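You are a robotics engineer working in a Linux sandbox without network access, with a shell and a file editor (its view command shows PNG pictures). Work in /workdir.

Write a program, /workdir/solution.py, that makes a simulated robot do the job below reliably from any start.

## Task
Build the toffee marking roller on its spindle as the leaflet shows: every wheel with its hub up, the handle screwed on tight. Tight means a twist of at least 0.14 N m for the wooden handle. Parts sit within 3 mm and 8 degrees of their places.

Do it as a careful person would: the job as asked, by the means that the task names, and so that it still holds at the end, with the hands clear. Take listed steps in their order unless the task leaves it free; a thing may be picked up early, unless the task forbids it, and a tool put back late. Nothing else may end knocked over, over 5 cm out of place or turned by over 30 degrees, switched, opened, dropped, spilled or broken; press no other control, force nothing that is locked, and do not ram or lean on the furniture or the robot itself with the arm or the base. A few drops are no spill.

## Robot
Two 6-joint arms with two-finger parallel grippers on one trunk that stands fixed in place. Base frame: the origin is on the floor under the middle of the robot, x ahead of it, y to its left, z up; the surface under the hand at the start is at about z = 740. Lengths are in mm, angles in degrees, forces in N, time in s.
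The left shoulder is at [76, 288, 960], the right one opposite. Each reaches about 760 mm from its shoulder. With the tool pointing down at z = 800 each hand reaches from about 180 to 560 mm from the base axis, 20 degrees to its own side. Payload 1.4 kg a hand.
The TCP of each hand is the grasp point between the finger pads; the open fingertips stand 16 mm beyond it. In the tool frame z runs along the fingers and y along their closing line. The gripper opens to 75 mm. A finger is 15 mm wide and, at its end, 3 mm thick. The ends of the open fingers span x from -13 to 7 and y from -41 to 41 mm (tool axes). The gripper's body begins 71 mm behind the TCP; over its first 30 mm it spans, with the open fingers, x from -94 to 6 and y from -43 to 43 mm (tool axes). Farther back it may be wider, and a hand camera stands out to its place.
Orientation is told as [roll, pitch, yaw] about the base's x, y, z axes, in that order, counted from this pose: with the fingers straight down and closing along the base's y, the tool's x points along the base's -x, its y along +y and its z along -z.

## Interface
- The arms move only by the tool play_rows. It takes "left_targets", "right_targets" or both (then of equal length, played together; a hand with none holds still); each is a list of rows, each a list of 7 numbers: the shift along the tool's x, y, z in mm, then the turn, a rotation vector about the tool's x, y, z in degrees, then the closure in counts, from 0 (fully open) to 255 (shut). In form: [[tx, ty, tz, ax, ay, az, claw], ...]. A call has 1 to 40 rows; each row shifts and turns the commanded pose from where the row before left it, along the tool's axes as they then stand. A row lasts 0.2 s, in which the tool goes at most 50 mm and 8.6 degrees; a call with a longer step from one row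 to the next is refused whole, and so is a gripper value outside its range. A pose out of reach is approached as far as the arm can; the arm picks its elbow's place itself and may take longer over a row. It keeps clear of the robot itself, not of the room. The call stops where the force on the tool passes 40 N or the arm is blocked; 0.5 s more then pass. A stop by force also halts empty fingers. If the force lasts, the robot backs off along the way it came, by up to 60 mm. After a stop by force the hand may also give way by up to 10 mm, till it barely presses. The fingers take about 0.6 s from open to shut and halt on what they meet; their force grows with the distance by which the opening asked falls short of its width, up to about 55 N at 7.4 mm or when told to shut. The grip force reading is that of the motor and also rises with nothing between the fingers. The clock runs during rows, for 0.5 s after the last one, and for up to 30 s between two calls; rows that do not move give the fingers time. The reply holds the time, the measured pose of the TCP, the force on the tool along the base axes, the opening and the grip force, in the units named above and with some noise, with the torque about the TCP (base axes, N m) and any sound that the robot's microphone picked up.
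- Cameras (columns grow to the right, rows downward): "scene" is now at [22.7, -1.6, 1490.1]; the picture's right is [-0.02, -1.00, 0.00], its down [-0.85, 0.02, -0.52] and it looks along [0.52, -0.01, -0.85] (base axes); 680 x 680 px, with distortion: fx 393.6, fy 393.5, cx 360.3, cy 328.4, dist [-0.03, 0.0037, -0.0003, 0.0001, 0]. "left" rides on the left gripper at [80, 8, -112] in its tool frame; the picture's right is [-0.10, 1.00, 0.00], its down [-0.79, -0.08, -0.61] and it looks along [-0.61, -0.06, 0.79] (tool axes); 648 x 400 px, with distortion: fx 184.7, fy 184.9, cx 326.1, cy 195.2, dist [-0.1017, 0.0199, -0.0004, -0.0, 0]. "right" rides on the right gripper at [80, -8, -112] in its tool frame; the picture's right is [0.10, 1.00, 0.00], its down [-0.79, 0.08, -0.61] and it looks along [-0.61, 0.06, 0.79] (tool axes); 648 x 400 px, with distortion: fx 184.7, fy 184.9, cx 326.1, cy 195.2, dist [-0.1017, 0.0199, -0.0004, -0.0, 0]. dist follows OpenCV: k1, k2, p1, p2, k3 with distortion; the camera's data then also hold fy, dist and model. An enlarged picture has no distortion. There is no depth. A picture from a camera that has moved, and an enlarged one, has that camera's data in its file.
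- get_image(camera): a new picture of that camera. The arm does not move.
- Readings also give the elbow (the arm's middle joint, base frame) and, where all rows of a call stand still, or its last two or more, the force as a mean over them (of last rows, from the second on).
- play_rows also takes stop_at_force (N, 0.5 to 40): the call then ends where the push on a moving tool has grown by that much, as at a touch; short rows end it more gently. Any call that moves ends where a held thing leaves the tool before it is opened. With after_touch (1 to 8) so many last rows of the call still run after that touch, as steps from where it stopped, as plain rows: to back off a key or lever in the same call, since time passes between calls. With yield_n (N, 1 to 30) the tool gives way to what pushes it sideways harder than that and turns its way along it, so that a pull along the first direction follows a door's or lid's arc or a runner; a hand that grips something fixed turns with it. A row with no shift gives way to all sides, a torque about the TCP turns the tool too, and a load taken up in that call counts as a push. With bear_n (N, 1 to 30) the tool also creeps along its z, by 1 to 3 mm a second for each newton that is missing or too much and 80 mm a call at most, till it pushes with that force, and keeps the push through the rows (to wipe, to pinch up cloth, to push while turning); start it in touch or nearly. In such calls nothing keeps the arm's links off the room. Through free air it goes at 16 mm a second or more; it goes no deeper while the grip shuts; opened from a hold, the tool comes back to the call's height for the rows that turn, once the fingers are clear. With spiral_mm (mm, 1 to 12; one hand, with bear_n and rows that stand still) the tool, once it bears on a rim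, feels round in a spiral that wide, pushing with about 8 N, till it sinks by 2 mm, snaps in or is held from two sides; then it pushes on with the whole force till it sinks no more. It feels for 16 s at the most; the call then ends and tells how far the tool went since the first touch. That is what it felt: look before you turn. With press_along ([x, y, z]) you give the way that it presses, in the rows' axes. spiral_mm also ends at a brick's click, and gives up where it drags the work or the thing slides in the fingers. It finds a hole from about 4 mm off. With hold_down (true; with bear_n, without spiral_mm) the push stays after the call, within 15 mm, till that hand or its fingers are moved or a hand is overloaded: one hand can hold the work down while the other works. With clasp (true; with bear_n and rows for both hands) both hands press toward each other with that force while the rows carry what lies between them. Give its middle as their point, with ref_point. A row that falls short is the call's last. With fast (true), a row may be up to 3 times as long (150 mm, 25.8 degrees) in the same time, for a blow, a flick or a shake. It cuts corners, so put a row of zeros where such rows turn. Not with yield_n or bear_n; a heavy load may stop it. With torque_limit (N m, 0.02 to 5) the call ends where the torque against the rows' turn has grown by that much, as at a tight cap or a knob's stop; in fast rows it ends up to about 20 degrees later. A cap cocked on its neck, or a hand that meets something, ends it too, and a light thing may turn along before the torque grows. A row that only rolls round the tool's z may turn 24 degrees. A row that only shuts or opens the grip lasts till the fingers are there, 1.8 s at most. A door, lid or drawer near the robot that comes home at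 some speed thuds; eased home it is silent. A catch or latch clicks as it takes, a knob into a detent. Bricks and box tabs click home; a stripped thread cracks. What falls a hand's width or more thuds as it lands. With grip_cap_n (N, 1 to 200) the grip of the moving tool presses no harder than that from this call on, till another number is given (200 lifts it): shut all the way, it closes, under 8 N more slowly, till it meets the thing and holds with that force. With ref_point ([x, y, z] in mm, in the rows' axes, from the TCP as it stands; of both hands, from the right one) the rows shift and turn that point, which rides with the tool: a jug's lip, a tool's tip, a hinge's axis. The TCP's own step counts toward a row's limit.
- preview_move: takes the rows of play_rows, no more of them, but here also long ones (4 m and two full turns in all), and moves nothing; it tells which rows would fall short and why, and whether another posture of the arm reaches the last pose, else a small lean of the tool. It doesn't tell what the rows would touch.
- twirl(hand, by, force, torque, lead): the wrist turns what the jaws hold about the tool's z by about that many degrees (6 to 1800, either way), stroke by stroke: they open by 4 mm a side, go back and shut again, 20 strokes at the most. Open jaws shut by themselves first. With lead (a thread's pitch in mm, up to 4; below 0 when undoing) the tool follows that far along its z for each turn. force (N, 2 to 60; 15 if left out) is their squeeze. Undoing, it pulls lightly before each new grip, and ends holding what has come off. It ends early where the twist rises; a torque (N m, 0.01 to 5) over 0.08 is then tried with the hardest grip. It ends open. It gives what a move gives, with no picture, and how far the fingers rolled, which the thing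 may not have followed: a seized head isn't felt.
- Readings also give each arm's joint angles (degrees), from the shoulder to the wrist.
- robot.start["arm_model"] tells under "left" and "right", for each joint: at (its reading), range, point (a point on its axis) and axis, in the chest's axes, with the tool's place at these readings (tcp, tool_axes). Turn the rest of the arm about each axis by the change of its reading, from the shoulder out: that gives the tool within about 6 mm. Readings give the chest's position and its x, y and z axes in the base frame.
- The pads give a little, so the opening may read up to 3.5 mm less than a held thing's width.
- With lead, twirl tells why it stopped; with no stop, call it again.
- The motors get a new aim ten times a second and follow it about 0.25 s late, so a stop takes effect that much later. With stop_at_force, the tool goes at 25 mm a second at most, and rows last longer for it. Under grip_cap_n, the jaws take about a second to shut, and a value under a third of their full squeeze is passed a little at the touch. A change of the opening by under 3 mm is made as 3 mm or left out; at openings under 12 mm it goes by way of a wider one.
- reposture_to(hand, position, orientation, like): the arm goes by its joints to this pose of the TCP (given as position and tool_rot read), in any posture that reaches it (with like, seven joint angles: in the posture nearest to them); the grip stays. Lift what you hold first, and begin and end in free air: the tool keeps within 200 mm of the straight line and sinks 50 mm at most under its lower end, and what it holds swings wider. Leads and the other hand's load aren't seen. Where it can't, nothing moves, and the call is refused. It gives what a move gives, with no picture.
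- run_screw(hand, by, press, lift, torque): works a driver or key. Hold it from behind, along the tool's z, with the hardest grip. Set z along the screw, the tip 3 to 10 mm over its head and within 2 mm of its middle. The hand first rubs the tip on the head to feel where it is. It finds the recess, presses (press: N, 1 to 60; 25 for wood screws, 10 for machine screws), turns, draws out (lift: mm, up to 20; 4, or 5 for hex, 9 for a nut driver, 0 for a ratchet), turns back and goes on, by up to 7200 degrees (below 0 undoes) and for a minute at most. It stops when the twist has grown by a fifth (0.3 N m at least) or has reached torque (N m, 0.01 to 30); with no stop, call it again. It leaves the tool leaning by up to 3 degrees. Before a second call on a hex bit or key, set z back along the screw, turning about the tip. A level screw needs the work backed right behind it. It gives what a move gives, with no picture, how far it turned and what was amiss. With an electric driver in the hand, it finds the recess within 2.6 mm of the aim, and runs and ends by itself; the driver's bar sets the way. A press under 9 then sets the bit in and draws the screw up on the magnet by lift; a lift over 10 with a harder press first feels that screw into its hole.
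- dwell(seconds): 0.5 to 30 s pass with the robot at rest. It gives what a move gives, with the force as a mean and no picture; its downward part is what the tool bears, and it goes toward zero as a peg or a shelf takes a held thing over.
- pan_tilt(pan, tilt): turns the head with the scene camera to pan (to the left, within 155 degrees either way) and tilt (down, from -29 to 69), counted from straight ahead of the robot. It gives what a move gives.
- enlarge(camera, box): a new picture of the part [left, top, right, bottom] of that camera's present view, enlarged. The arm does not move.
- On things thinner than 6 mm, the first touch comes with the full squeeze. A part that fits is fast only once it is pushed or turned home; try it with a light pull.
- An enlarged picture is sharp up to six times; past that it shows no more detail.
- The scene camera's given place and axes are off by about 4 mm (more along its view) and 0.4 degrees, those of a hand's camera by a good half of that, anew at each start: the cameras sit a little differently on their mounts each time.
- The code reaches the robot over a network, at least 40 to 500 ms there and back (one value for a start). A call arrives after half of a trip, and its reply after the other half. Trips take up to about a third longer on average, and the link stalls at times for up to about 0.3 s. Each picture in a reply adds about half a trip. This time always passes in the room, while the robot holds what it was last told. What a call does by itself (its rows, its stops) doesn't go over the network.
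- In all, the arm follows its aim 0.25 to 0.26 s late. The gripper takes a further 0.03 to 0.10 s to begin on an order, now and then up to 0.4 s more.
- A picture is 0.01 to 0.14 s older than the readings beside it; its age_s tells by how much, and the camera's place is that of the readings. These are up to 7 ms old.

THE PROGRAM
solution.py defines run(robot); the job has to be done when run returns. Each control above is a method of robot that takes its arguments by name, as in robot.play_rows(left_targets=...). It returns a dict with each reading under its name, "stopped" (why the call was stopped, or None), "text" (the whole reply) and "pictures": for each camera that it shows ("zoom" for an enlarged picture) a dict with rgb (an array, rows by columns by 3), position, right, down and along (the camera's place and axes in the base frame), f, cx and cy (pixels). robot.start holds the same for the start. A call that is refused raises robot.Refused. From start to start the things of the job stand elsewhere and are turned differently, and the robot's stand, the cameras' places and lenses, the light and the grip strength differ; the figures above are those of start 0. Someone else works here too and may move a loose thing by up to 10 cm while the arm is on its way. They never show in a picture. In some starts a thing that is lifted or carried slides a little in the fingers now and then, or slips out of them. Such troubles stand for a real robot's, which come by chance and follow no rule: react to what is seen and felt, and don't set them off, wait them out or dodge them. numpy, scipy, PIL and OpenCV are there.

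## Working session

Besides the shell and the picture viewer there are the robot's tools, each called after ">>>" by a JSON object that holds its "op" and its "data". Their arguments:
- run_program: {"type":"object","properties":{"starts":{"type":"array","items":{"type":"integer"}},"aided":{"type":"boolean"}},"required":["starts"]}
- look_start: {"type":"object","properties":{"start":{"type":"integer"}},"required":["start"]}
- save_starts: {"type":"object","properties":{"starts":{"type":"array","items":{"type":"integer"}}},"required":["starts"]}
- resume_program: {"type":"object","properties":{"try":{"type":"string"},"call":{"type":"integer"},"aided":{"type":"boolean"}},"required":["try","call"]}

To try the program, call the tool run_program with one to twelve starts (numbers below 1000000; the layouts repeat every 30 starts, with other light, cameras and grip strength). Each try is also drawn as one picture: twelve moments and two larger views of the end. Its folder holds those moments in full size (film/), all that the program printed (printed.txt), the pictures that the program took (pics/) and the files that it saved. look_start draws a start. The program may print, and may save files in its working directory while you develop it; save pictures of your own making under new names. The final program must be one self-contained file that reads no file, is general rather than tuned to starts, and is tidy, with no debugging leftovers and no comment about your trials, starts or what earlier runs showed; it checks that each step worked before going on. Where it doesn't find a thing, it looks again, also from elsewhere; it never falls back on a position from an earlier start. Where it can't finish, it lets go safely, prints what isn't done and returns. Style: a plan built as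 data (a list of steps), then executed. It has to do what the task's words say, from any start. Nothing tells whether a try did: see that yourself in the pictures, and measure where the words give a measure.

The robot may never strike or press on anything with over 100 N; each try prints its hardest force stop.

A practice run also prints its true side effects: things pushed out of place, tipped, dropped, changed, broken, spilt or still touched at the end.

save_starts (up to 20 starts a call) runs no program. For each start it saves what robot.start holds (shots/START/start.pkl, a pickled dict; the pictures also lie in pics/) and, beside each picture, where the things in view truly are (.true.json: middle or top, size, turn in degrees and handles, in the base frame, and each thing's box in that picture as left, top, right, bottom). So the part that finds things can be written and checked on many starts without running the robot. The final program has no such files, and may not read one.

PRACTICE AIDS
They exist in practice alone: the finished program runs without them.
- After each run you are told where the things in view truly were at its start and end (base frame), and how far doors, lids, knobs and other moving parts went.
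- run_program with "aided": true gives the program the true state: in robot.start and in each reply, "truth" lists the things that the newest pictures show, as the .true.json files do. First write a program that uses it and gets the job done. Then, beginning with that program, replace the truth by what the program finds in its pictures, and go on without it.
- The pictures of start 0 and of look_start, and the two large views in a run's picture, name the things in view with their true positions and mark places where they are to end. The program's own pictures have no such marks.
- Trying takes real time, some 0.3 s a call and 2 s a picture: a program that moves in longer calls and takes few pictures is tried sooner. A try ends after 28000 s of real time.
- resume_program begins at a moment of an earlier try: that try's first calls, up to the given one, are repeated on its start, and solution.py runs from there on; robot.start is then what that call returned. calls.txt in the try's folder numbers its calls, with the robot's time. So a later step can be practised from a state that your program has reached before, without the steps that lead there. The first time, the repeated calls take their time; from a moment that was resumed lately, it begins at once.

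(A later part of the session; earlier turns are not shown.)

>>> {"op": "run_program", "data": {"starts": [15,19,20,21,22,27,25,29,18,28,8,0], "aided": true}}

```text
start 15: the program ran to its end; ended at 1026 s after 692 calls; force stops 0; side effects: none; picture: runs/025_start15/film.png
truly, at the start (base frame, mm): brass marking wheel middle [331.0, -92.0, 747.0], turned -26.0 degrees; long red spacer middle [529.0, -72.0, 753.0], turned 72.0 degrees; brass marking wheel middle [448.0, 229.0, 747.0], turned -111.0 degrees; short blue spacer middle [657.0, -175.0, 747.0], turned 92.0 degrees; brass marking wheel middle [451.0, 353.0, 747.0], turned 92.0 degrees; short blue spacer middle [399.0, -54.0, 747.0], turned -73.0 degrees; brass marking wheel middle [456.0, 127.0, 747.0], turned -49.0 degrees; long red spacer middle [581.0, -65.0, 753.0], turned 127.0 degrees; brass marking wheel middle [570.0, 103.0, 747.0], turned 157.0 degrees; steel collar middle [464.0, -254.0, 745.0], turned -26.0 degrees; wooden handle middle [347.0, 8.0, 752.0], turned 10.0 degrees; roller spindle middle [480.0, 0.0, 881.0], turned -90.0 degrees
truly, at the end (base frame, mm): brass marking wheel middle [480.0, 0.0, 977.0], turned -8.0 degrees; long red spacer middle [480.0, 0.0, 861.0], turned 68.0 degrees; brass marking wheel middle [480.0, 0.0, 881.0], turned -146.0 degrees; short blue spacer middle [480.0, 0.0, 895.0], turned 106.0 degrees; brass marking wheel middle [480.0, 0.0, 909.0], turned 33.0 degrees; short blue spacer middle [480.0, 0.0, 923.0], turned -75.0 degrees; brass marking wheel middle [480.0, 0.0, 841.0], turned -74.0 degrees; long red spacer middle [480.0, 0.0, 957.0], turned 98.0 degrees; brass marking wheel middle [480.0, 0.0, 937.0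], turned 141.0 degrees; steel collar middle [480.0, 0.0, 989.0], turned -2.0 degrees; wooden handle middle [480.0, 0.0, 1037.0], turned -173.0 degrees
The roller is built.

start 19: the program ran to its end; ended at 991 s after 657 calls; force stops 0; side effects: none; picture: runs/025_start19/film.png
truly, at the start (base frame, mm): brass marking wheel middle [334.0, -22.0, 747.0], turned 85.0 degrees; long red spacer middle [289.0, -174.0, 753.0], turned -100.0 degrees; brass marking wheel middle [228.0, -25.0, 747.0], turned 20.0 degrees; short blue spacer middle [509.0, 94.0, 747.0], turned 167.0 degrees; brass marking wheel middle [340.0, 113.0, 747.0], turned 82.0 degrees; short blue spacer middle [272.0, 109.0, 747.0], turned 47.0 degrees; brass marking wheel middle [405.0, 319.0, 747.0], turned -131.0 degrees; long red spacer middle [543.0, -134.0, 753.0], turned -22.0 degrees; brass marking wheel middle [591.0, 202.0, 747.0], turned 104.0 degrees; steel collar middle [521.0, 12.0, 745.0], turned 125.0 degrees; wooden handle middle [443.0, -214.0, 752.0], turned -168.0 degrees; roller spindle middle [430.0, 50.0, 881.0], turned -90.0 degrees
truly, at the end (base frame, mm): brass marking wheel middle [430.0, 50.0, 841.0], turned 77.0 degrees; long red spacer middle [430.0, 50.0, 957.0], turned -143.0 degrees; brass marking wheel middle [430.0, 50.0, 977.0], turned 103.0 degrees; short blue spacer middle [430.0, 50.0, 923.0], turned -126.0 degrees; brass marking wheel middle [430.0, 50.0, 937.0], turned 71.0 degrees; short blue spacer middle [430.0, 50.0, 895.0], turned 22.0 degrees; brass marking wheel middle [430.0, 50.0, 881.0], turned 180.0 degrees; long red spacer middle [430.0, 50.0, 861.0], turned 6.0 degrees; brass marking wheel middle [430.0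, 50.0, 909.0], turned 72.0 degrees; steel collar middle [430.0, 50.0, 989.0], turned 67.0 degrees; wooden handle middle [430.0, 50.0, 1037.0], turned -94.0 degrees
The roller is built.

start 20: the program ran to its end; ended at 1204 s after 670 calls; force stops 0; side effects: none; picture: runs/025_start20/film.png
truly, at the start (base frame, mm): brass marking wheel middle [478.0, 188.0, 747.0], turned 10.0 degrees; long red spacer middle [536.0, -82.0, 753.0], turned 85.0 degrees; brass marking wheel middle [449.0, -105.0, 747.0], turned 72.0 degrees; short blue spacer middle [469.0, -204.0, 747.0], turned -125.0 degrees; brass marking wheel middle [400.0, 83.0, 747.0], turned -25.0 degrees; short blue spacer middle [303.0, 13.0, 747.0], turned -33.0 degrees; brass marking wheel middle [554.0, 338.0, 747.0], turned 93.0 degrees; long red spacer middle [543.0, -201.0, 753.0], turned -92.0 degrees; brass marking wheel middle [606.0, -52.0, 747.0], turned 153.0 degrees; steel collar middle [382.0, -235.0, 745.0], turned -164.0 degrees; wooden handle middle [389.0, -357.0, 752.0], turned 15.0 degrees; roller spindle middle [480.0, 0.0, 881.0], turned -90.0 degrees
truly, at the end (base frame, mm): brass marking wheel middle [480.0, 0.0, 881.0], turned -1.0 degrees; long red spacer middle [480.0, 0.0, 957.0], turned 61.0 degrees; brass marking wheel middle [480.0, 0.0, 937.0], turned 70.0 degrees; short blue spacer middle [480.0, 0.0, 923.0], turned -38.0 degrees; brass marking wheel middle [480.0, 0.0, 841.0], turned -39.0 degrees; short blue spacer middle [480.0, 0.0, 895.0], turned -8.0 degrees; brass marking wheel middle [480.0, 0.0, 909.0], turned 51.0 degrees; long red spacer middle [480.0, 0.0, 861.0], turned -37.0 degrees; brass marking wheel middle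 [480.0, 0.0, 977.0], turned 139.0 degrees; steel collar middle [480.0, 0.0, 989.0], turned -104.0 degrees; wooden handle middle [480.0, 0.0, 1037.0], turned -100.0 degrees
[201] the short blue spacer is no longer where it was
The roller is built.

start 21: the program ran to its end; ended at 1116 s after 678 calls; force stops 0; side effects: none; picture: runs/025_start21/film.png
truly, at the start (base frame, mm): brass marking wheel middle [372.0, 336.0, 747.0], turned 68.0 degrees; long red spacer middle [535.0, -31.0, 753.0], turned 78.0 degrees; brass marking wheel middle [266.0, 243.0, 747.0], turned 116.0 degrees; short blue spacer middle [524.0, 45.0, 747.0], turned 42.0 degrees; brass marking wheel middle [345.0, -91.0, 747.0], turned -60.0 degrees; short blue spacer middle [501.0, -277.0, 747.0], turned 156.0 degrees; brass marking wheel middle [471.0, 314.0, 747.0], turned 1.0 degrees; long red spacer middle [362.0, -310.0, 753.0], turned 146.0 degrees; brass marking wheel middle [460.0, 142.0, 747.0], turned 134.0 degrees; steel collar middle [308.0, -237.0, 745.0], turned 62.0 degrees; wooden handle middle [454.0, -134.0, 752.0], turned 79.0 degrees; roller spindle middle [430.0, 0.0, 881.0], turned -90.0 degrees
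truly, at the end (base frame, mm): brass marking wheel middle [430.0, 0.0, 937.0], turned -40.0 degrees; long red spacer middle [430.0, 0.0, 957.0], turned 31.0 degrees; brass marking wheel middle [430.0, 0.0, 977.0], turned 85.0 degrees; short blue spacer middle [430.0, 0.0, 923.0], turned 105.0 degrees; brass marking wheel middle [430.0, 0.0, 841.0], turned -71.0 degrees; brass marking wheel middle [430.0, 0.0, 909.0], turned -39.0 degrees; long red spacer middle [430.0, 0.0, 861.0], turned -141.0 degrees; brass marking wheel middle [430.0, 0.0, 881.0], turned 104.0 degrees; steel collar middle [430.0, 0.0, 989.0], turned 39.0 degrees; wooden handle middle [430.0, 0.0, 1037.0], turned -96.0 degrees
[151] stopped in row 6 (left hand): the held thing left the tool; the commanded pose is now the measured one
The roller is built.

start 22: the program ran to its end; ended at 1155 s after 744 calls; force stops 0; side effects: none; picture: runs/025_start22/film.png
truly, at the start (base frame, mm): brass marking wheel middle [320.0, 239.0, 747.0], turned 126.0 degrees; long red spacer middle [251.0, -103.0, 753.0], turned 53.0 degrees; brass marking wheel middle [343.0, 344.0, 747.0], turned 111.0 degrees; short blue spacer middle [533.0, 1.0, 747.0], turned 104.0 degrees; brass marking wheel middle [519.0, -111.0, 747.0], turned 70.0 degrees; short blue spacer middle [362.0, -218.0, 747.0], turned 20.0 degrees; brass marking wheel middle [495.0, 283.0, 747.0], turned -89.0 degrees; long red spacer middle [356.0, -106.0, 753.0], turned 48.0 degrees; brass marking wheel middle [343.0, 132.0, 747.0], turned 22.0 degrees; steel collar middle [242.0, -243.0, 745.0], turned 126.0 degrees; wooden handle middle [309.0, -111.0, 752.0], turned 79.0 degrees; roller spindle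 middle [380.0, 0.0, 881.0], turned -90.0 degrees
truly, at the end (base frame, mm): brass marking wheel middle [380.0, 0.0, 977.0], turned 150.0 degrees; long red spacer middle [380.0, 0.0, 861.0], turned 77.0 degrees; brass marking wheel middle [380.0, 0.0, 909.0], turned 4.0 degrees; short blue spacer middle [380.0, 0.0, 895.0], turned 97.0 degrees; brass marking wheel middle [380.0, 0.0, 881.0], turned 97.0 degrees; brass marking wheel middle [380.0, 0.0, 937.0], turned -119.0 degrees; long red spacer middle [380.0, 0.0, 957.0], turned -27.0 degrees; brass marking wheel middle [380.0, 0.0, 841.0], turned 35.0 degrees; steel collar middle [380.0, 0.0, 989.0], turned -146.0 degrees; wooden handle middle [380.0, 0.0, 1037.0], turned 178.0 degrees
[506] stopped in row 6 (right hand): the held thing left the tool; the commanded pose is now the measured one
[571] stopped in row 5 (left hand): the held thing left the tool; the commanded pose is now the measured one
The roller is built.

start 27: the program ran to its end; ended at 1172 s after 715 calls; force stops 0; side effects: none; picture: runs/025_start27/film.png
truly, at the start (base frame, mm): brass marking wheel middle [343.0, 127.0, 747.0], turned -48.0 degrees; long red spacer middle [430.0, -223.0, 753.0], turned 109.0 degrees; brass marking wheel middle [405.0, -43.0, 747.0], turned -27.0 degrees; short blue spacer middle [524.0, -138.0, 747.0], turned -175.0 degrees; brass marking wheel middle [463.0, 242.0, 747.0], turned 157.0 degrees; short blue spacer middle [635.0, -42.0, 747.0], turned -149.0 degrees; brass marking wheel middle [531.0, 146.0, 747.0], turned -84.0 degrees; long red spacer middle [618.0, 164.0, 753.0], turned -38.0 degrees; brass marking wheel middle [441.0, 146.0, 747.0], turned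 9.0 degrees; steel collar middle [553.0, -51.0, 745.0], turned -126.0 degrees; wooden handle middle [361.0, 37.0, 752.0], turned 17.0 degrees; roller spindle middle [480.0, 50.0, 881.0], turned -90.0 degrees
truly, at the end (base frame, mm): brass marking wheel middle [480.0, 50.0, 937.0], turned -34.0 degrees; long red spacer middle [480.0, 50.0, 861.0], turned 146.0 degrees; brass marking wheel middle [480.0, 50.0, 909.0], turned -36.0 degrees; short blue spacer middle [480.0, 50.0, 895.0], turned -154.0 degrees; brass marking wheel middle [480.0, 50.0, 881.0], turned 134.0 degrees; brass marking wheel middle [480.0, 50.0, 977.0], turned -23.0 degrees; long red spacer middle [480.0, 50.0, 957.0], turned -59.0 degrees; brass marking wheel middle [480.0, 50.0, 841.0], turned 3.0 degrees; steel collar middle [480.0, 50.0, 989.0], turned -115.0 degrees; wooden handle middle [480.0, 50.0, 1037.0], turned -169.0 degrees
[67] stopped in row 5 (right hand): the held thing left the tool; the commanded pose is now the measured one
[340] the marking wheel is no longer where it was
The roller is built.

start 25: the program ran to its end; ended at 1172 s after 745 calls; force stops 0; side effects: none; picture: runs/025_start25/film.png
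truly, at the start (base frame, mm): brass marking wheel middle [460.0, 61.0, 747.0], turned -83.0 degrees; long red spacer middle [566.0, -166.0, 753.0], turned 89.0 degrees; brass marking wheel middle [631.0, 161.0, 747.0], turned 46.0 degrees; short blue spacer middle [657.0, -301.0, 747.0], turned 26.0 degrees; brass marking wheel middle [526.0, 298.0, 747.0], turned -173.0 degrees; short blue spacer middle [440.0, -153.0, 747.0], turned 130.0 degrees; brass marking wheel middle [355.0, 8.0, 747.0], turned -2.0 degrees; long red spacer middle [440.0, -31.0, 753.0], turned -127.0 degrees; brass marking wheel middle [351.0, 153.0, 747.0], turned -125.0 degrees; steel collar middle [645.0, -64.0, 745.0], turned -131.0 degrees; wooden handle middle [414.0, -263.0, 752.0], turned -37.0 degrees; roller spindle middle [530.0, -50.0, 881.0], turned -90.0 degrees
truly, at the end (base frame, mm): brass marking wheel middle [530.0, -50.0, 881.0], turned -99.0 degrees; long red spacer middle [530.0, -50.0, 957.0], turned 119.0 degrees; brass marking wheel middle [530.0, -50.0, 977.0], turned 21.0 degrees; short blue spacer middle [530.0, -50.0, 923.0], turned 55.0 degrees; brass marking wheel middle [530.0, -50.0, 937.0], turned 140.0 degrees; short blue spacer middle [530.0, -50.0, 895.0], turned 133.0 degrees; brass marking wheel middle [530.0, -50.0, 841.0], turned -11.0 degrees; long red spacer middle [530.0, -50.0, 861.0], turned -119.0 degrees; brass marking wheel middle [530.0, -50.0, 909.0], turned -155.0 degrees; steel collar middle [530.0, -50.0, 989.0], turned -125.0 degrees; wooden handle middle [530.0, -50.0, 1037.0], turned -175.0 degrees
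The roller is built.

start 29: the program ran to its end; ended at 1092 s after 693 calls; force stops 0; side effects: none; picture: runs/025_start29/film.png
truly, at the start (base frame, mm): brass marking wheel middle [405.0, 115.0, 747.0], turned -2.0 degrees; long red spacer middle [532.0, -277.0, 753.0], turned -117.0 degrees; brass marking wheel middle [374.0, 283.0, 747.0], turned -136.0 degrees; short blue spacer middle [362.0, -217.0, 747.0], turned 178.0 degrees; brass marking wheel middle [486.0, -133.0, 747.0], turned -162.0 degrees; short blue spacer middle [601.0, -95.0, 747.0], turned -68.0 degrees; brass marking wheel middle [660.0, -5.0, 747.0], turned 32.0 degrees; long red spacer middle [425.0, -210.0, 753.0], turned 6.0 degrees; brass marking wheel middle [597.0, 213.0, 747.0], turned -2.0 degrees; steel collar middle [382.0, -25.0, 745.0], turned -48.0 degrees; wooden handle middle [428.0, -405.0, 752.0], turned 19.0 degrees
truly, at the end (base frame, mm): brass marking wheel middle [530.0, -50.0, 841.0], turned -25.0 degrees; long red spacer middle [530.0, -50.0, 861.0], turned -86.0 degrees; brass marking wheel middle [530.0, -50.0, 977.0], turned 142.0 degrees; short blue spacer middle [530.0, -50.0, 895.0], turned -129.0 degrees; brass marking wheel middle [530.0, -50.0, 881.0], turned 169.0 degrees; brass marking wheel middle [530.0, -50.0, 937.0], turned -4.0 degrees; long red spacer middle [530.0, -50.0, 957.0], turned 18.0 degrees; brass marking wheel middle [530.0, -50.0, 909.0], turned -41.0 degrees; steel collar middle [530.0, -50.0, 989.0], turned -42.0 degrees; wooden handle middle [530.0, -50.0, 1037.0], turned -176.0 degrees
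[331] the marking wheel is no longer where it was
The roller is built.

start 18: the program ran to its end; ended at 1580 s after 907 calls; force stops 0; side effects: none; picture: runs/025_start18/film.png
truly, at the start (base frame, mm): brass marking wheel middle [544.0, -238.0, 747.0], turned 99.0 degrees; long red spacer middle [753.0, 38.0, 753.0], turned -4.0 degrees; brass marking wheel middle [391.0, 101.0, 747.0], turned 148.0 degrees; short blue spacer middle [409.0, -199.0, 747.0], turned -106.0 degrees; brass marking wheel middle [539.0, 111.0, 747.0], turned -53.0 degrees; short blue spacer middle [459.0, -246.0, 747.0], turned -8.0 degrees; brass marking wheel middle [432.0, -39.0, 747.0], turned -169.0 degrees; long red spacer middle [664.0, -24.0, 753.0], turned 172.0 degrees; brass marking wheel middle [565.0, 249.0, 747.0], turned 48.0 degrees; steel collar middle [708.0, -162.0, 745.0], turned 147.0 degrees; wooden handle middle [678.0, -230.0, 752.0], turned -24.0 degrees; roller spindle middle [580.0, -100.0, 881.0], turned -90.0 degrees
truly, at the end (base frame, mm): brass marking wheel middle [580.0, -100.0, 881.0], turned 112.0 degrees; long red spacer middle [580.0, -100.0, 957.0], turned -18.0 degrees; brass marking wheel middle [580.0, -100.0, 909.0], turned 125.0 degrees; short blue spacer middle [580.0, -100.0, 895.0], turned -101.0 degrees; brass marking wheel middle [580.0, -100.0, 937.0], turned -82.0 degrees; short blue spacer middle [580.0, -100.0, 923.0], turned 5.0 degrees; brass marking wheel middle [580.0, -100.0, 841.0], turned 167.0 degrees; long red spacer middle [580.0, -100.0, 861.0], turned 177.0 degrees; brass marking wheel middle [580.0, -100.0, 977.0], turned -25.0 degrees; steel collar middle [580.0, -100.0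, 989.0], turned 156.0 degrees; wooden handle middle [580.0, -100.0, 1037.0], turned -175.0 degrees
[715] the handle did not go onto the rod
[840] the handle is not seen down on the collar
[861] the handle is not seen down on the collar
[876] the handle is not seen down on the collar
[891] the handle is not seen down on the collar
The roller is built.

start 28: the program ran to its end; ended at 1120 s after 710 calls; force stops 0; side effects: none; picture: runs/025_start28/film.png
truly, at the start (base frame, mm): brass marking wheel middle [389.0, -72.0, 747.0], turned -30.0 degrees; long red spacer middle [510.0, -284.0, 753.0], turned 93.0 degrees; brass marking wheel middle [394.0, 119.0, 747.0], turned 143.0 degrees; brass marking wheel middle [630.0, 155.0, 747.0], turned 57.0 degrees; short blue spacer middle [447.0, -232.0, 747.0], turned -23.0 degrees; brass marking wheel middle [545.0, 70.0, 747.0], turned -84.0 degrees; long red spacer middle [670.0, -83.0, 753.0], turned -75.0 degrees; brass marking wheel middle [496.0, 265.0, 747.0], turned -65.0 degrees; steel collar middle [653.0, -230.0, 745.0], turned 55.0 degrees; wooden handle middle [360.0, -212.0, 752.0], turned -95.0 degrees; roller spindle middle [530.0, -50.0, 881.0], turned -90.0 degrees
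truly, at the end (base frame, mm): brass marking wheel middle [530.0, -50.0, 841.0], turned -47.0 degrees; long red spacer middle [530.0, -50.0, 957.0], turned 95.0 degrees; brass marking wheel middle [530.0, -50.0, 881.0], turned 119.0 degrees; brass marking wheel middle [530.0, -50.0, 977.0], turned 31.0 degrees; short blue spacer middle [530.0, -50.0, 895.0], turned -7.0 degrees; brass marking wheel middle [530.0, -50.0, 909.0], turned -62.0 degrees; long red spacer middle [530.0, -50.0, 861.0], turned -83.0 degrees; brass marking wheel middle [530.0, -50.0, 937.0], turned -101.0 degrees; steel collar middle [530.0, -50.0, 989.0], turned 72.0 degrees; wooden handle middle [530.0, -50.0, 1037.0], turned -111.0 degrees
[393] the long red spacer is no longer where it was
The roller is built.

start 8: the program ran to its end; ended at 1168 s after 704 calls; force stops 0; side effects: none; picture: runs/025_start8/film.png
truly, at the start (base frame, mm): brass marking wheel middle [493.0, 276.0, 747.0], turned -149.0 degrees; long red spacer middle [390.0, -131.0, 753.0], turned -79.0 degrees; brass marking wheel middle [387.0, 140.0, 747.0], turned -140.0 degrees; short blue spacer middle [505.0, -167.0, 747.0], turned -134.0 degrees; brass marking wheel middle [580.0, -100.0, 747.0], turned 174.0 degrees; short blue spacer middle [556.0, 47.0, 747.0], turned 46.0 degrees; brass marking wheel middle [344.0, 267.0, 747.0], turned 160.0 degrees; long red spacer middle [431.0, -47.0, 753.0], turned -103.0 degrees; brass marking wheel middle [322.0, 27.0, 747.0], turned -87.0 degrees; steel collar middle [509.0, 174.0, 745.0], turned 72.0 degrees; wooden handle middle [375.0, -227.0, 752.0], turned -163.0 degrees; roller spindle middle [480.0, 50.0, 881.0], turned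 -90.0 degrees
truly, at the end (base frame, mm): brass marking wheel middle [480.0, 50.0, 937.0], turned -176.0 degrees; long red spacer middle [480.0, 50.0, 957.0], turned -60.0 degrees; brass marking wheel middle [480.0, 50.0, 881.0], turned -141.0 degrees; short blue spacer middle [480.0, 50.0, 923.0], turned -142.0 degrees; brass marking wheel middle [480.0, 50.0, 909.0], turned -176.0 degrees; short blue spacer middle [480.0, 50.0, 895.0], turned 4.0 degrees; brass marking wheel middle [480.0, 50.0, 977.0], turned -177.0 degrees; long red spacer middle [480.0, 50.0, 861.0], turned -106.0 degrees; brass marking wheel middle [480.0, 50.0, 841.0], turned -105.0 degrees; steel collar middle [480.0, 50.0, 989.0], turned 55.0 degrees; wooden handle middle [480.0, 50.0, 1037.0], turned -96.0 degrees
The roller is built.

start 0: the program ran to its end; ended at 961 s after 631 calls; force stops 0; side effects: none; picture: runs/025_start0/film.png
truly, at the start (base frame, mm): brass marking wheel middle [404.0, 76.0, 747.0], turned -44.0 degrees; long red spacer middle [369.0, -265.0, 753.0], turned -95.0 degrees; brass marking wheel middle [341.0, 189.0, 747.0], turned 127.0 degrees; short blue spacer middle [625.0, -231.0, 747.0], turned -19.0 degrees; brass marking wheel middle [516.0, -238.0, 747.0], turned -44.0 degrees; short blue spacer middle [527.0, 52.0, 747.0], turned -118.0 degrees; brass marking wheel middle [565.0, 231.0, 747.0], turned 149.0 degrees; long red spacer middle [440.0, -137.0, 753.0], turned -33.0 degrees; brass marking wheel middle [624.0, 86.0, 747.0], turned 55.0 degrees; steel collar middle [699.0, -186.0, 745.0], turned -147.0 degrees; wooden handle middle [351.0, -159.0, 752.0], turned 133.0 degrees; roller spindle middle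 [530.0, -50.0, 881.0], turned -90.0 degrees
truly, at the end (base frame, mm): brass marking wheel middle [530.0, -50.0, 841.0], turned -67.0 degrees; long red spacer middle [530.0, -50.0, 957.0], turned -115.0 degrees; brass marking wheel middle [530.0, -50.0, 909.0], turned 99.0 degrees; short blue spacer middle [530.0, -50.0, 895.0], turned -3.0 degrees; brass marking wheel middle [530.0, -50.0, 881.0], turned -45.0 degrees; short blue spacer middle [530.0, -50.0, 923.0], turned -110.0 degrees; brass marking wheel middle [530.0, -50.0, 937.0], turned 116.0 degrees; long red spacer middle [530.0, -50.0, 861.0], turned -46.0 degrees; brass marking wheel middle [530.0, -50.0, 977.0], turned 38.0 degrees; steel collar middle [530.0, -50.0, 989.0], turned -130.0 degrees; wooden handle middle [530.0, -50.0, 1037.0], turned -108.0 degrees
The roller is built.
```

```bash
cd /workdir; ls; wc -l src/*; cat src/a_geometry* src/f_motion*
```

```text
__pycache__
dev
pics
runs
shots
solution.py
src
start0
   131 src/a_geometry.py
   242 src/b_camera.py
   159 src/c_estimate.py
    89 src/d_things.py
   213 src/e_finding.py
   275 src/f_motion.py
   189 src/g_bench.py
   270 src/h_choosing.py
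   499 src/i_builder.py
    64 src/j_main.py
  2131 total
"""Builds the toffee marking roller on its spindle.

Lengths are in mm and angles in degrees, in the robot's base frame unless said otherwise.
"""
import itertools
import math
from dataclasses import dataclass, field, replace

import cv2
import numpy as np
from scipy.spatial import ConvexHull
from scipy.spatial.distance import cdist
from scipy.spatial.transform import Rotation

# ---------------------------------------------------------------------------------------------
# Geometry and kinematics
# ---------------------------------------------------------------------------------------------

TABLE = 740.0
EYE = np.eye(3)
UP = EYE[2]
SIDE = {"left": 1, "right": -1}
TOOL_DOWN = np.diag([-1.0, 1.0, -1.0])
UPPER_ARM, FOREARM = 264.0, math.hypot(245, 60)
FOREARM_BEND = math.degrees(math.atan2(60, 245))
JOINT_LOW = np.array([-148, -88, FOREARM_BEND, -88, 2, -118.0])
JOINT_HIGH = np.array([173, 118, 175, 88, 178, 118.0])
CORNER = np.array([6.0, 0, 15.7])  # between the fingertips' corners on the camera side, tool axes

norm = np.linalg.norm


def cos_sin(angle):
    return math.cos(math.radians(angle)), math.sin(math.radians(angle))


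def rot_x(angle):
    c, s = cos_sin(angle)
    return np.array([[1, 0, 0], [0, c, -s], [0, s, c]])


def rot_y(angle):
    c, s = cos_sin(angle)
    return np.array([[c, 0, s], [0, 1, 0], [-s, 0, c]])


def rot_z(angle):
    c, s = cos_sin(angle)
    return np.array([[c, -s, 0], [s, c, 0], [0, 0, 1]])


def turn(vector):
    return cv2.Rodrigues(np.radians(np.asarray(vector, float)))[0]


def turn_of(axes):
    return Rotation.from_matrix(axes).as_rotvec(degrees=True)


def heading(vector):
    return math.degrees(math.atan2(vector[1], vector[0]))


def wrap(angle):
    return (angle + 180) % 360 - 180


def tool_axes(azimuth, tilt):
    """Fingers leaning by tilt from straight down towards azimuth, closing level, camera below."""
    return rot_z(azimuth) @ rot_y(-tilt) @ TOOL_DOWN


def shoulder(hand):
    return np.array([60.0, 300.0 * SIDE[hand], 960.0])


def chain(hand, q):
    """TCP, tool axes, and a point on each joint's axis with that axis."""
    mirror = -SIDE[hand]
    base = rot_z(mirror * q[0])
    upper = base @ rot_y(q[1])
    fore = upper @ rot_y(q[2] - 90)
    wrist = fore @ rot_y(q[3] - 90)
    hand_axes = wrist @ rot_x(mirror * (90 - q[4])) @ rot_z(-mirror * q[5])
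    links = [shoulder(hand), 20 * base[:, 0], UPPER_ARM * upper[:, 2], fore @ (245, 0, 60),
             -74 * wrist[:, 2], hand_axes @ (-44, 0, -166.3)]
    points = np.cumsum(links, axis=0)
    axes = [mirror * UP, *[base[:, 1]] * 3, -mirror * wrist[:, 0], -mirror * hand_axes[:, 2]]
    return points[5], hand_axes @ TOOL_DOWN, points[[0, 1, 2, 3, 4, 4]], np.array(axes)


def forward(hand, q):
    return chain(hand, q)[:2]


def inverse(hand, tcp, axes):
    """Joint angles for a tool pose, or None where it is too far."""
    mirror = -SIDE[hand]
    wrist = tcp + axes @ (-44, 0, -166.3) - shoulder(hand)
    swing = heading(wrist)
    local = rot_z(-swing) @ axes @ TOOL_DOWN
    pitch = heading((local[2, 2], local[0, 2]))
    rest = rot_y(-pitch) @ local
    c, s = cos_sin(pitch)
    out, up = math.hypot(wrist[0], wrist[1]) - 20 + 74 * s, wrist[2] + 74 * c
    cosine = (out ** 2 + up ** 2 - UPPER_ARM ** 2 - FOREARM ** 2) / (2 * UPPER_ARM * FOREARM)
    if abs(cosine) > 1.02:
        return None
    bend = math.degrees(math.acos(np.clip(cosine, -1, 1)))
    c, s = cos_sin(bend)
    lift = heading((up, out)) - heading((UPPER_ARM + FOREARM * c, FOREARM * s))
    elbow = bend + FOREARM_BEND
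    return np.array([mirror * swing, lift, elbow, pitch + 180 - lift - elbow,
                     90 - mirror * heading((rest[2, 2], -rest[1, 2])),
                     -mirror * heading((rest[0, 0], -rest[0, 1]))])


def margin(q):
    """Degrees to the nearest joint limit."""
    return -99.0 if q is None else min((q - JOINT_LOW).min(), (JOINT_HIGH - q).min())


def gravity_load(hand, q):
    """Rough torque of the arm's own weight on each joint (N m)."""
    tcp, axes, points, joint_axes = chain(hand, q)
    places = np.array([(points[1] + points[2]) / 2, (points[2] + points[3]) / 2, points[4],
                       tcp + axes @ (-30, 0, -110)])
    masses = np.array([1.0, 0.9, 0.5, 0.9]) * (np.arange(6)[:, None] <= (1, 2, 3, 5))
    lever = masses @ places - masses.sum(1, keepdims=True) * points
    return 0.00981 * (lever[:, 0] * joint_axes[:, 1] - lever[:, 1] * joint_axes[:, 0])

# ---------------------------------------------------------------------------------------------
# Keeping clear, finding routes and moving the soft arms
# ---------------------------------------------------------------------------------------------

LEAST_STEP = np.array([0.12, 0.35, 0.28, 0.5, 0.45, 0.33])  # of a joint that breaks loose
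JOINT_SETS = [list(chosen) for count in range(1, 7) for chosen in itertools.combinations(range(6), count)]
ROBOT_BOXES = [((-70, -412, 850), (163, 412, 900)), ((-90, -110, 0), (110, 110, 900)), ((-75, -55, 0), (35, 55, 1600))]


class Trouble(Exception):
    """A step did not work out."""


class Stopped(Trouble):
    """The robot ended a move early."""


def friction(hand, q):
    """How far a command leads a sliding joint either way, and the middle of that dead band."""
    load = gravity_load(hand, q)
    band = (0.36, 0.29, 0.16, 1.09, 1.1, 0.86) + abs(load) * (0, 0.144, 0.157, 0.18, 0, 0)
    return band, load * (0, -0.027, -0.05, 0, 0, 0)


def camera_ball(hand):
    return 89, 8 * SIDE[hand], -123, 20


def hand_balls(hand, opening):
    """Balls (x, y, z, radius) that cover the gripper and its camera, in tool axes."""
    balls = [(x, y, -76, 17) for x in (-11, -44, -77) for y in (-29, 0, 29)]
    balls += [(-44, 0, -105, 34), (-44, 0, -140, 34), (-80, 0, -98, 22), camera_ball(hand)]
    balls += [(x, 8 * SIDE[hand], -122, 8) for x in (0, 15, 30, 45, 60)]
    balls += [(x, side * (opening / 2 + y), z, radius) for side in (-1, 1) for x, y, z, radius in (
        (0, 0, 10, 5), (-2, 1, -4, 8), (-14, 1, -8, 8), (-4, 6, -22, 11), (-24, 4, -24, 10), (-6, 18, -48, 15),
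        (-28, 14, -48, 15), (-54, 6, -50, 14), (-80, 2, -54, 13))]
    return np.array(balls, float)


def arm_balls(hand, q, tool_balls, padding=0):
    """Balls that cover the arm, padded if wished, and what rides on its tool, in the base frame."""
    tcp, axes, (_, top, elbow, wrist, cuff, _), joint_axes = chain(hand, q)
    out = np.cross(cuff - wrist, joint_axes[1]) / 74
    links = [(*top + (elbow - top) * t, 46) for t in (0.6, 0.8)] + [(*elbow, 58)]
    links += [(*elbow + (wrist - elbow) * t, 48 - 10 * t) for t in (0.2, 0.4, 0.6, 0.8)]
    links += [(*wrist, 44), (*cuff, 40), (*cuff + 55 * out, 42), (*wrist + 30 * out, 40)]
    return np.vstack([np.c_[tool_balls[:, :3] @ axes.T + tcp, tool_balls[:, 3]], np.add(links, (0, 0, 0, padding))])


def signed_distance(beyond):
    return norm(np.maximum(beyond, 0), axis=-1) + np.minimum(beyond.max(-1), 0)


class Room:
    """Boxes (low and high corner), turned slabs and upright posts (x, y, radius, top) to keep clear of."""

    def __init__(self, boxes=(), posts=(), slabs=()):
        self.boxes = np.array([*ROBOT_BOXES, *boxes], float)
        self.posts = np.array(posts, float).reshape(-1, 4)
        self.slabs = list(slabs)

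    def gaps(self, balls):
        points = balls[:, None, :3]
        gaps = [signed_distance(np.maximum(self.boxes[:, 0] - points, points - self.boxes[:, 1]))]
        radial = norm(points[..., :2] - self.posts[:, :2], axis=-1) - self.posts[:, 2]
        gaps.append(signed_distance(np.stack([radial, points[..., 2] - self.posts[:, 3]], -1)))
        gaps += [signed_distance(abs((points - centre) @ axes) - half) for centre, axes, half in self.slabs]
        return np.hstack(gaps).min(1) - balls[:, 3]


def straight_path(hand, start, tcp, axes):
    """Joint angles along the tool's straight way to a pose, or None where the arm cannot follow."""
    tcp0, axes0 = forward(hand, start)
    spin = turn_of(axes @ axes0.T)
    count = max(1, math.ceil(max(norm(tcp - tcp0) / 12, norm(spin) / 3)))
    path = [start]
    for share in np.arange(1, count + 1) / count:
        q = inverse(hand, tcp0 + (tcp - tcp0) * share, turn(spin * share) @ axes0)
        if margin(q) < min(4, margin(start) - 0.1) or abs(q - path[-1]).max() > 12:
            return None
        path.append(q)
    return path[1:]


def joint_path(start, goal):
    count = max(1, math.ceil(abs(goal - start).max() / 2.5))
    return list(np.linspace(start, goal, count + 1)[1:])


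def find_route(hand, start, goal, gap, wanted=22):
    """A path that keeps the wanted gap, less so only near its two ends; None if there is none."""
    ends = [(forward(hand, q)[0], gap(q)) for q in (start, goal)]

    def free(q):
        tcp = forward(hand, q)[0]
        return gap(q) >= min(wanted, *[room - 1.5 + 0.15 * norm(tcp - end) for end, room in ends])

    def leg(first, last):
        for path in (straight_path(hand, first, *forward(hand, last)), joint_path(first, last)):
            if path and all(map(free, path[::-1][::2])):
                return path
        return None

    if path := leg(start, goal):
        return path
    random = np.random.default_rng(0)
    vias = [start + (goal - start) * random.uniform(-0.1, 1.1) + random.normal(size=6) * random.uniform(4, 28)
            for _ in range(500)]
    vias = sorted((q for q in vias if margin(q) > 6 and gap(q) > wanted),
                  key=lambda q: norm(q - start) + norm(q - goal))
    heads, tails = [], []
    for via in vias[:150]:
        head, tail = leg(start, via), leg(via, goal)
        if head and tail:
            return head + tail
        heads += [head] if head else []
        tails += [(via, tail)] if tail else []
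    for head, (via, tail) in itertools.product(heads[:14], tails[:14]):
        if middle := leg(head[-1], via):
            return head + middle + tail
    return None


class Link:
    """The robot with its latest readings."""

    def __init__(self, robot):
        self.robot, self.reading = robot, robot.start

    def call(self, control, **arguments):
        try:
            reply = getattr(self.robot, control)(**arguments)
        except self.robot.Refused as refusal:
            raise Trouble(f"{control} was refused: {refusal}") from refusal
        if "left_position" in reply:
            self.reading = reply
        return reply


class Arm:
    """One arm. Paths and poses are true ones; only `read` and `command` are in the motors' terms."""

    def __init__(self, hand, link, estimate):
        self.hand, self.link, self.estimate = hand, link, estimate
        self.command, self.claw, self.hold = None, 0, None

    @property
    def read(self):
        return inverse(self.hand, *pose_of(self.link.reading, self.hand))

    @property
    def joints(self):
        return self.read + self.estimate.joint_error(self.hand, self.read)

    @property
    def tool(self):
        return forward(self.hand, self.joints)

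    @property
    def opening(self):
        return self.link.reading[self.hand + "_width"]

    def point(self, offset):
        tcp, axes = self.tool
        return tcp + axes @ offset

    def tool_balls(self):
        balls = hand_balls(self.hand, self.opening)
        return np.vstack([balls, self.hold.balls]) if self.hold else balls

    def fingers(self, grow=1.0):
        return finger_screens(self.tool, self.opening, grow)

    def anchor(self):
        """Sets the command to where the arm stands, so that rows count from a known pose."""
        here = self.read
        tcp, axes = forward(self.hand, here)
        angles = Rotation.from_matrix(axes @ TOOL_DOWN).as_euler("xyz", degrees=True)
        self.link.call("reposture_to", hand=self.hand, position=tcp.tolist(), orientation=angles.tolist(),
                       like=list(self.link.reading[self.hand + "_joint angles"]))
        self.command = here

    def strain(self):
        """How far the command leads each joint, in dead bands."""
        if self.command is None:
            self.anchor()
        band, middle = friction(self.hand, self.read)
        return (self.command - self.read - middle) / band

    def leading(self, reading, strain):
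        band, middle = friction(self.hand, reading)
        return reading + middle + strain * band

    def play(self, commands, still=0, **options):
        """Runs through commanded joint angles; raises Trouble where it does not get to their end."""
        if self.command is None:
            self.anchor()
        commands, rows = [self.command, *commands], []
        for before, after in zip(commands, commands[1:]):
            (tcp0, axes0), (tcp, axes) = forward(self.hand, before), forward(self.hand, after)
            spin = turn_of(axes0.T @ axes)
            count = max(1, math.ceil(max(norm(tcp - tcp0) / 48, norm(spin) / 8.4)))
            rows += [[*((tcp - tcp0) @ axes0 @ turn(spin * k / count) / count).tolist(),
                      *(spin / count).tolist(), self.claw] for k in range(count)]
        rows += [[0] * 6 + [self.claw]] * still
        self.command = None
        for first in range(0, len(rows), 40):
            reply = self.link.call("play_rows", **{self.hand + "_targets": rows[first:first + 40]}, **options)
            if reply["stopped"]:
                self.command = self.read if "now the measured one" in reply["stopped"] else None
                raise Stopped(reply["stopped"])
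            if len(commands) > 1 and any("out of reach" in key for key in reply):
                raise Trouble(f"the {self.hand} arm fell short")
        self.command = commands[-1]

    def follow(self, path, every=1):
        """Follows a path, slowly near its ends, with the command leading each joint by its friction."""
        strain, commands = self.strain().clip(-1, 1), []
        readings = [self.read] + [self.estimate.reading_for(self.hand, q) for q in path]
        for before, after in zip(readings, readings[1:]):
            strain = (strain + 6 * (after - before)).clip(-1, 1)
            commands.append(self.leading(after, strain))
        self.play([command for index, command in enumerate(commands)
                   if index % every == 0 or not 2 < index < len(commands) - 4], still=2)

    def glide(self, *poses, every=1):
        """Goes straight from one tool pose to the next."""
        path = [self.joints]
        for pose in poses:
            leg = straight_path(self.hand, path[-1], *pose)
            if leg is None:
                raise Trouble(f"the {self.hand} arm cannot go straight there")
            path += leg
        self.follow(path[1:], every)

    def grip(self, opening, **options):
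        self.claw = int(round(255 * (1 - opening / 75)))
        self.play([], still=1, **options)

    def settle(self, pose, offset, within, lean=1.0, tries=14):
        """Nudges the joints towards a tool pose till a point of the tool is in place; tells whether it is.

        Joints stick and slip, so each nudge uses the few of them that promise the least error.
        """
        target, axes = pose[0] + pose[1] @ offset, pose[1]
        weights = 1 / np.array([*within, lean, lean, 3 * lean])
        pushed, boldness = np.zeros(6), np.full(6, 0.75)
        for attempt in range(tries + 1):
            tcp, now, points, joint_axes = chain(self.hand, self.joints)
            point = tcp + now @ offset
            error = np.r_[target - point, turn_of(axes @ now.T)] * weights
            if abs(error).max() < 1 or attempt == tries:
                self.relax()
                return abs(error).max() < 1
            slopes = np.c_[np.radians(np.cross(joint_axes, point - points)), joint_axes].T * weights[:, None]

            def outcome(chosen):
                part, least, step = slopes[:, chosen], LEAST_STEP[chosen], np.zeros(6)
                step[chosen] = wish = np.linalg.solve(part.T @ part + 0.02 * np.eye(len(chosen)), part.T @ error)
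                likely = np.sign(wish) * np.maximum(abs(wish), 0.85 * least)
                return norm(error - part @ likely) ** 2 + norm(part * least / 3) ** 2, step

            step = min(map(outcome, JOINT_SETS), key=lambda result: result[0])[1]
            way, strain, band = np.sign(step), self.strain(), friction(self.hand, self.read)[0]
            boldness[way * pushed < 0] *= 0.6
            wanted, fresh = abs(step) / band, boldness + abs(step) / band
            further = way * strain + np.maximum(0.6 * wanted, 0.4 * LEAST_STEP / band)
            push = np.where(way == pushed, further, fresh).clip(None, wanted + 2)
            command = self.leading(self.read, np.where(way, way * push, strain.clip(-0.35, 0.35)))
            self.play([(self.command + 3 * command) / 4, command], still=1)
            pushed = way

    def relax(self):
        """Takes the strain off the joints, so that they do not creep."""
        self.play([self.leading(self.read, self.strain().clip(-0.3, 0.3))])
```

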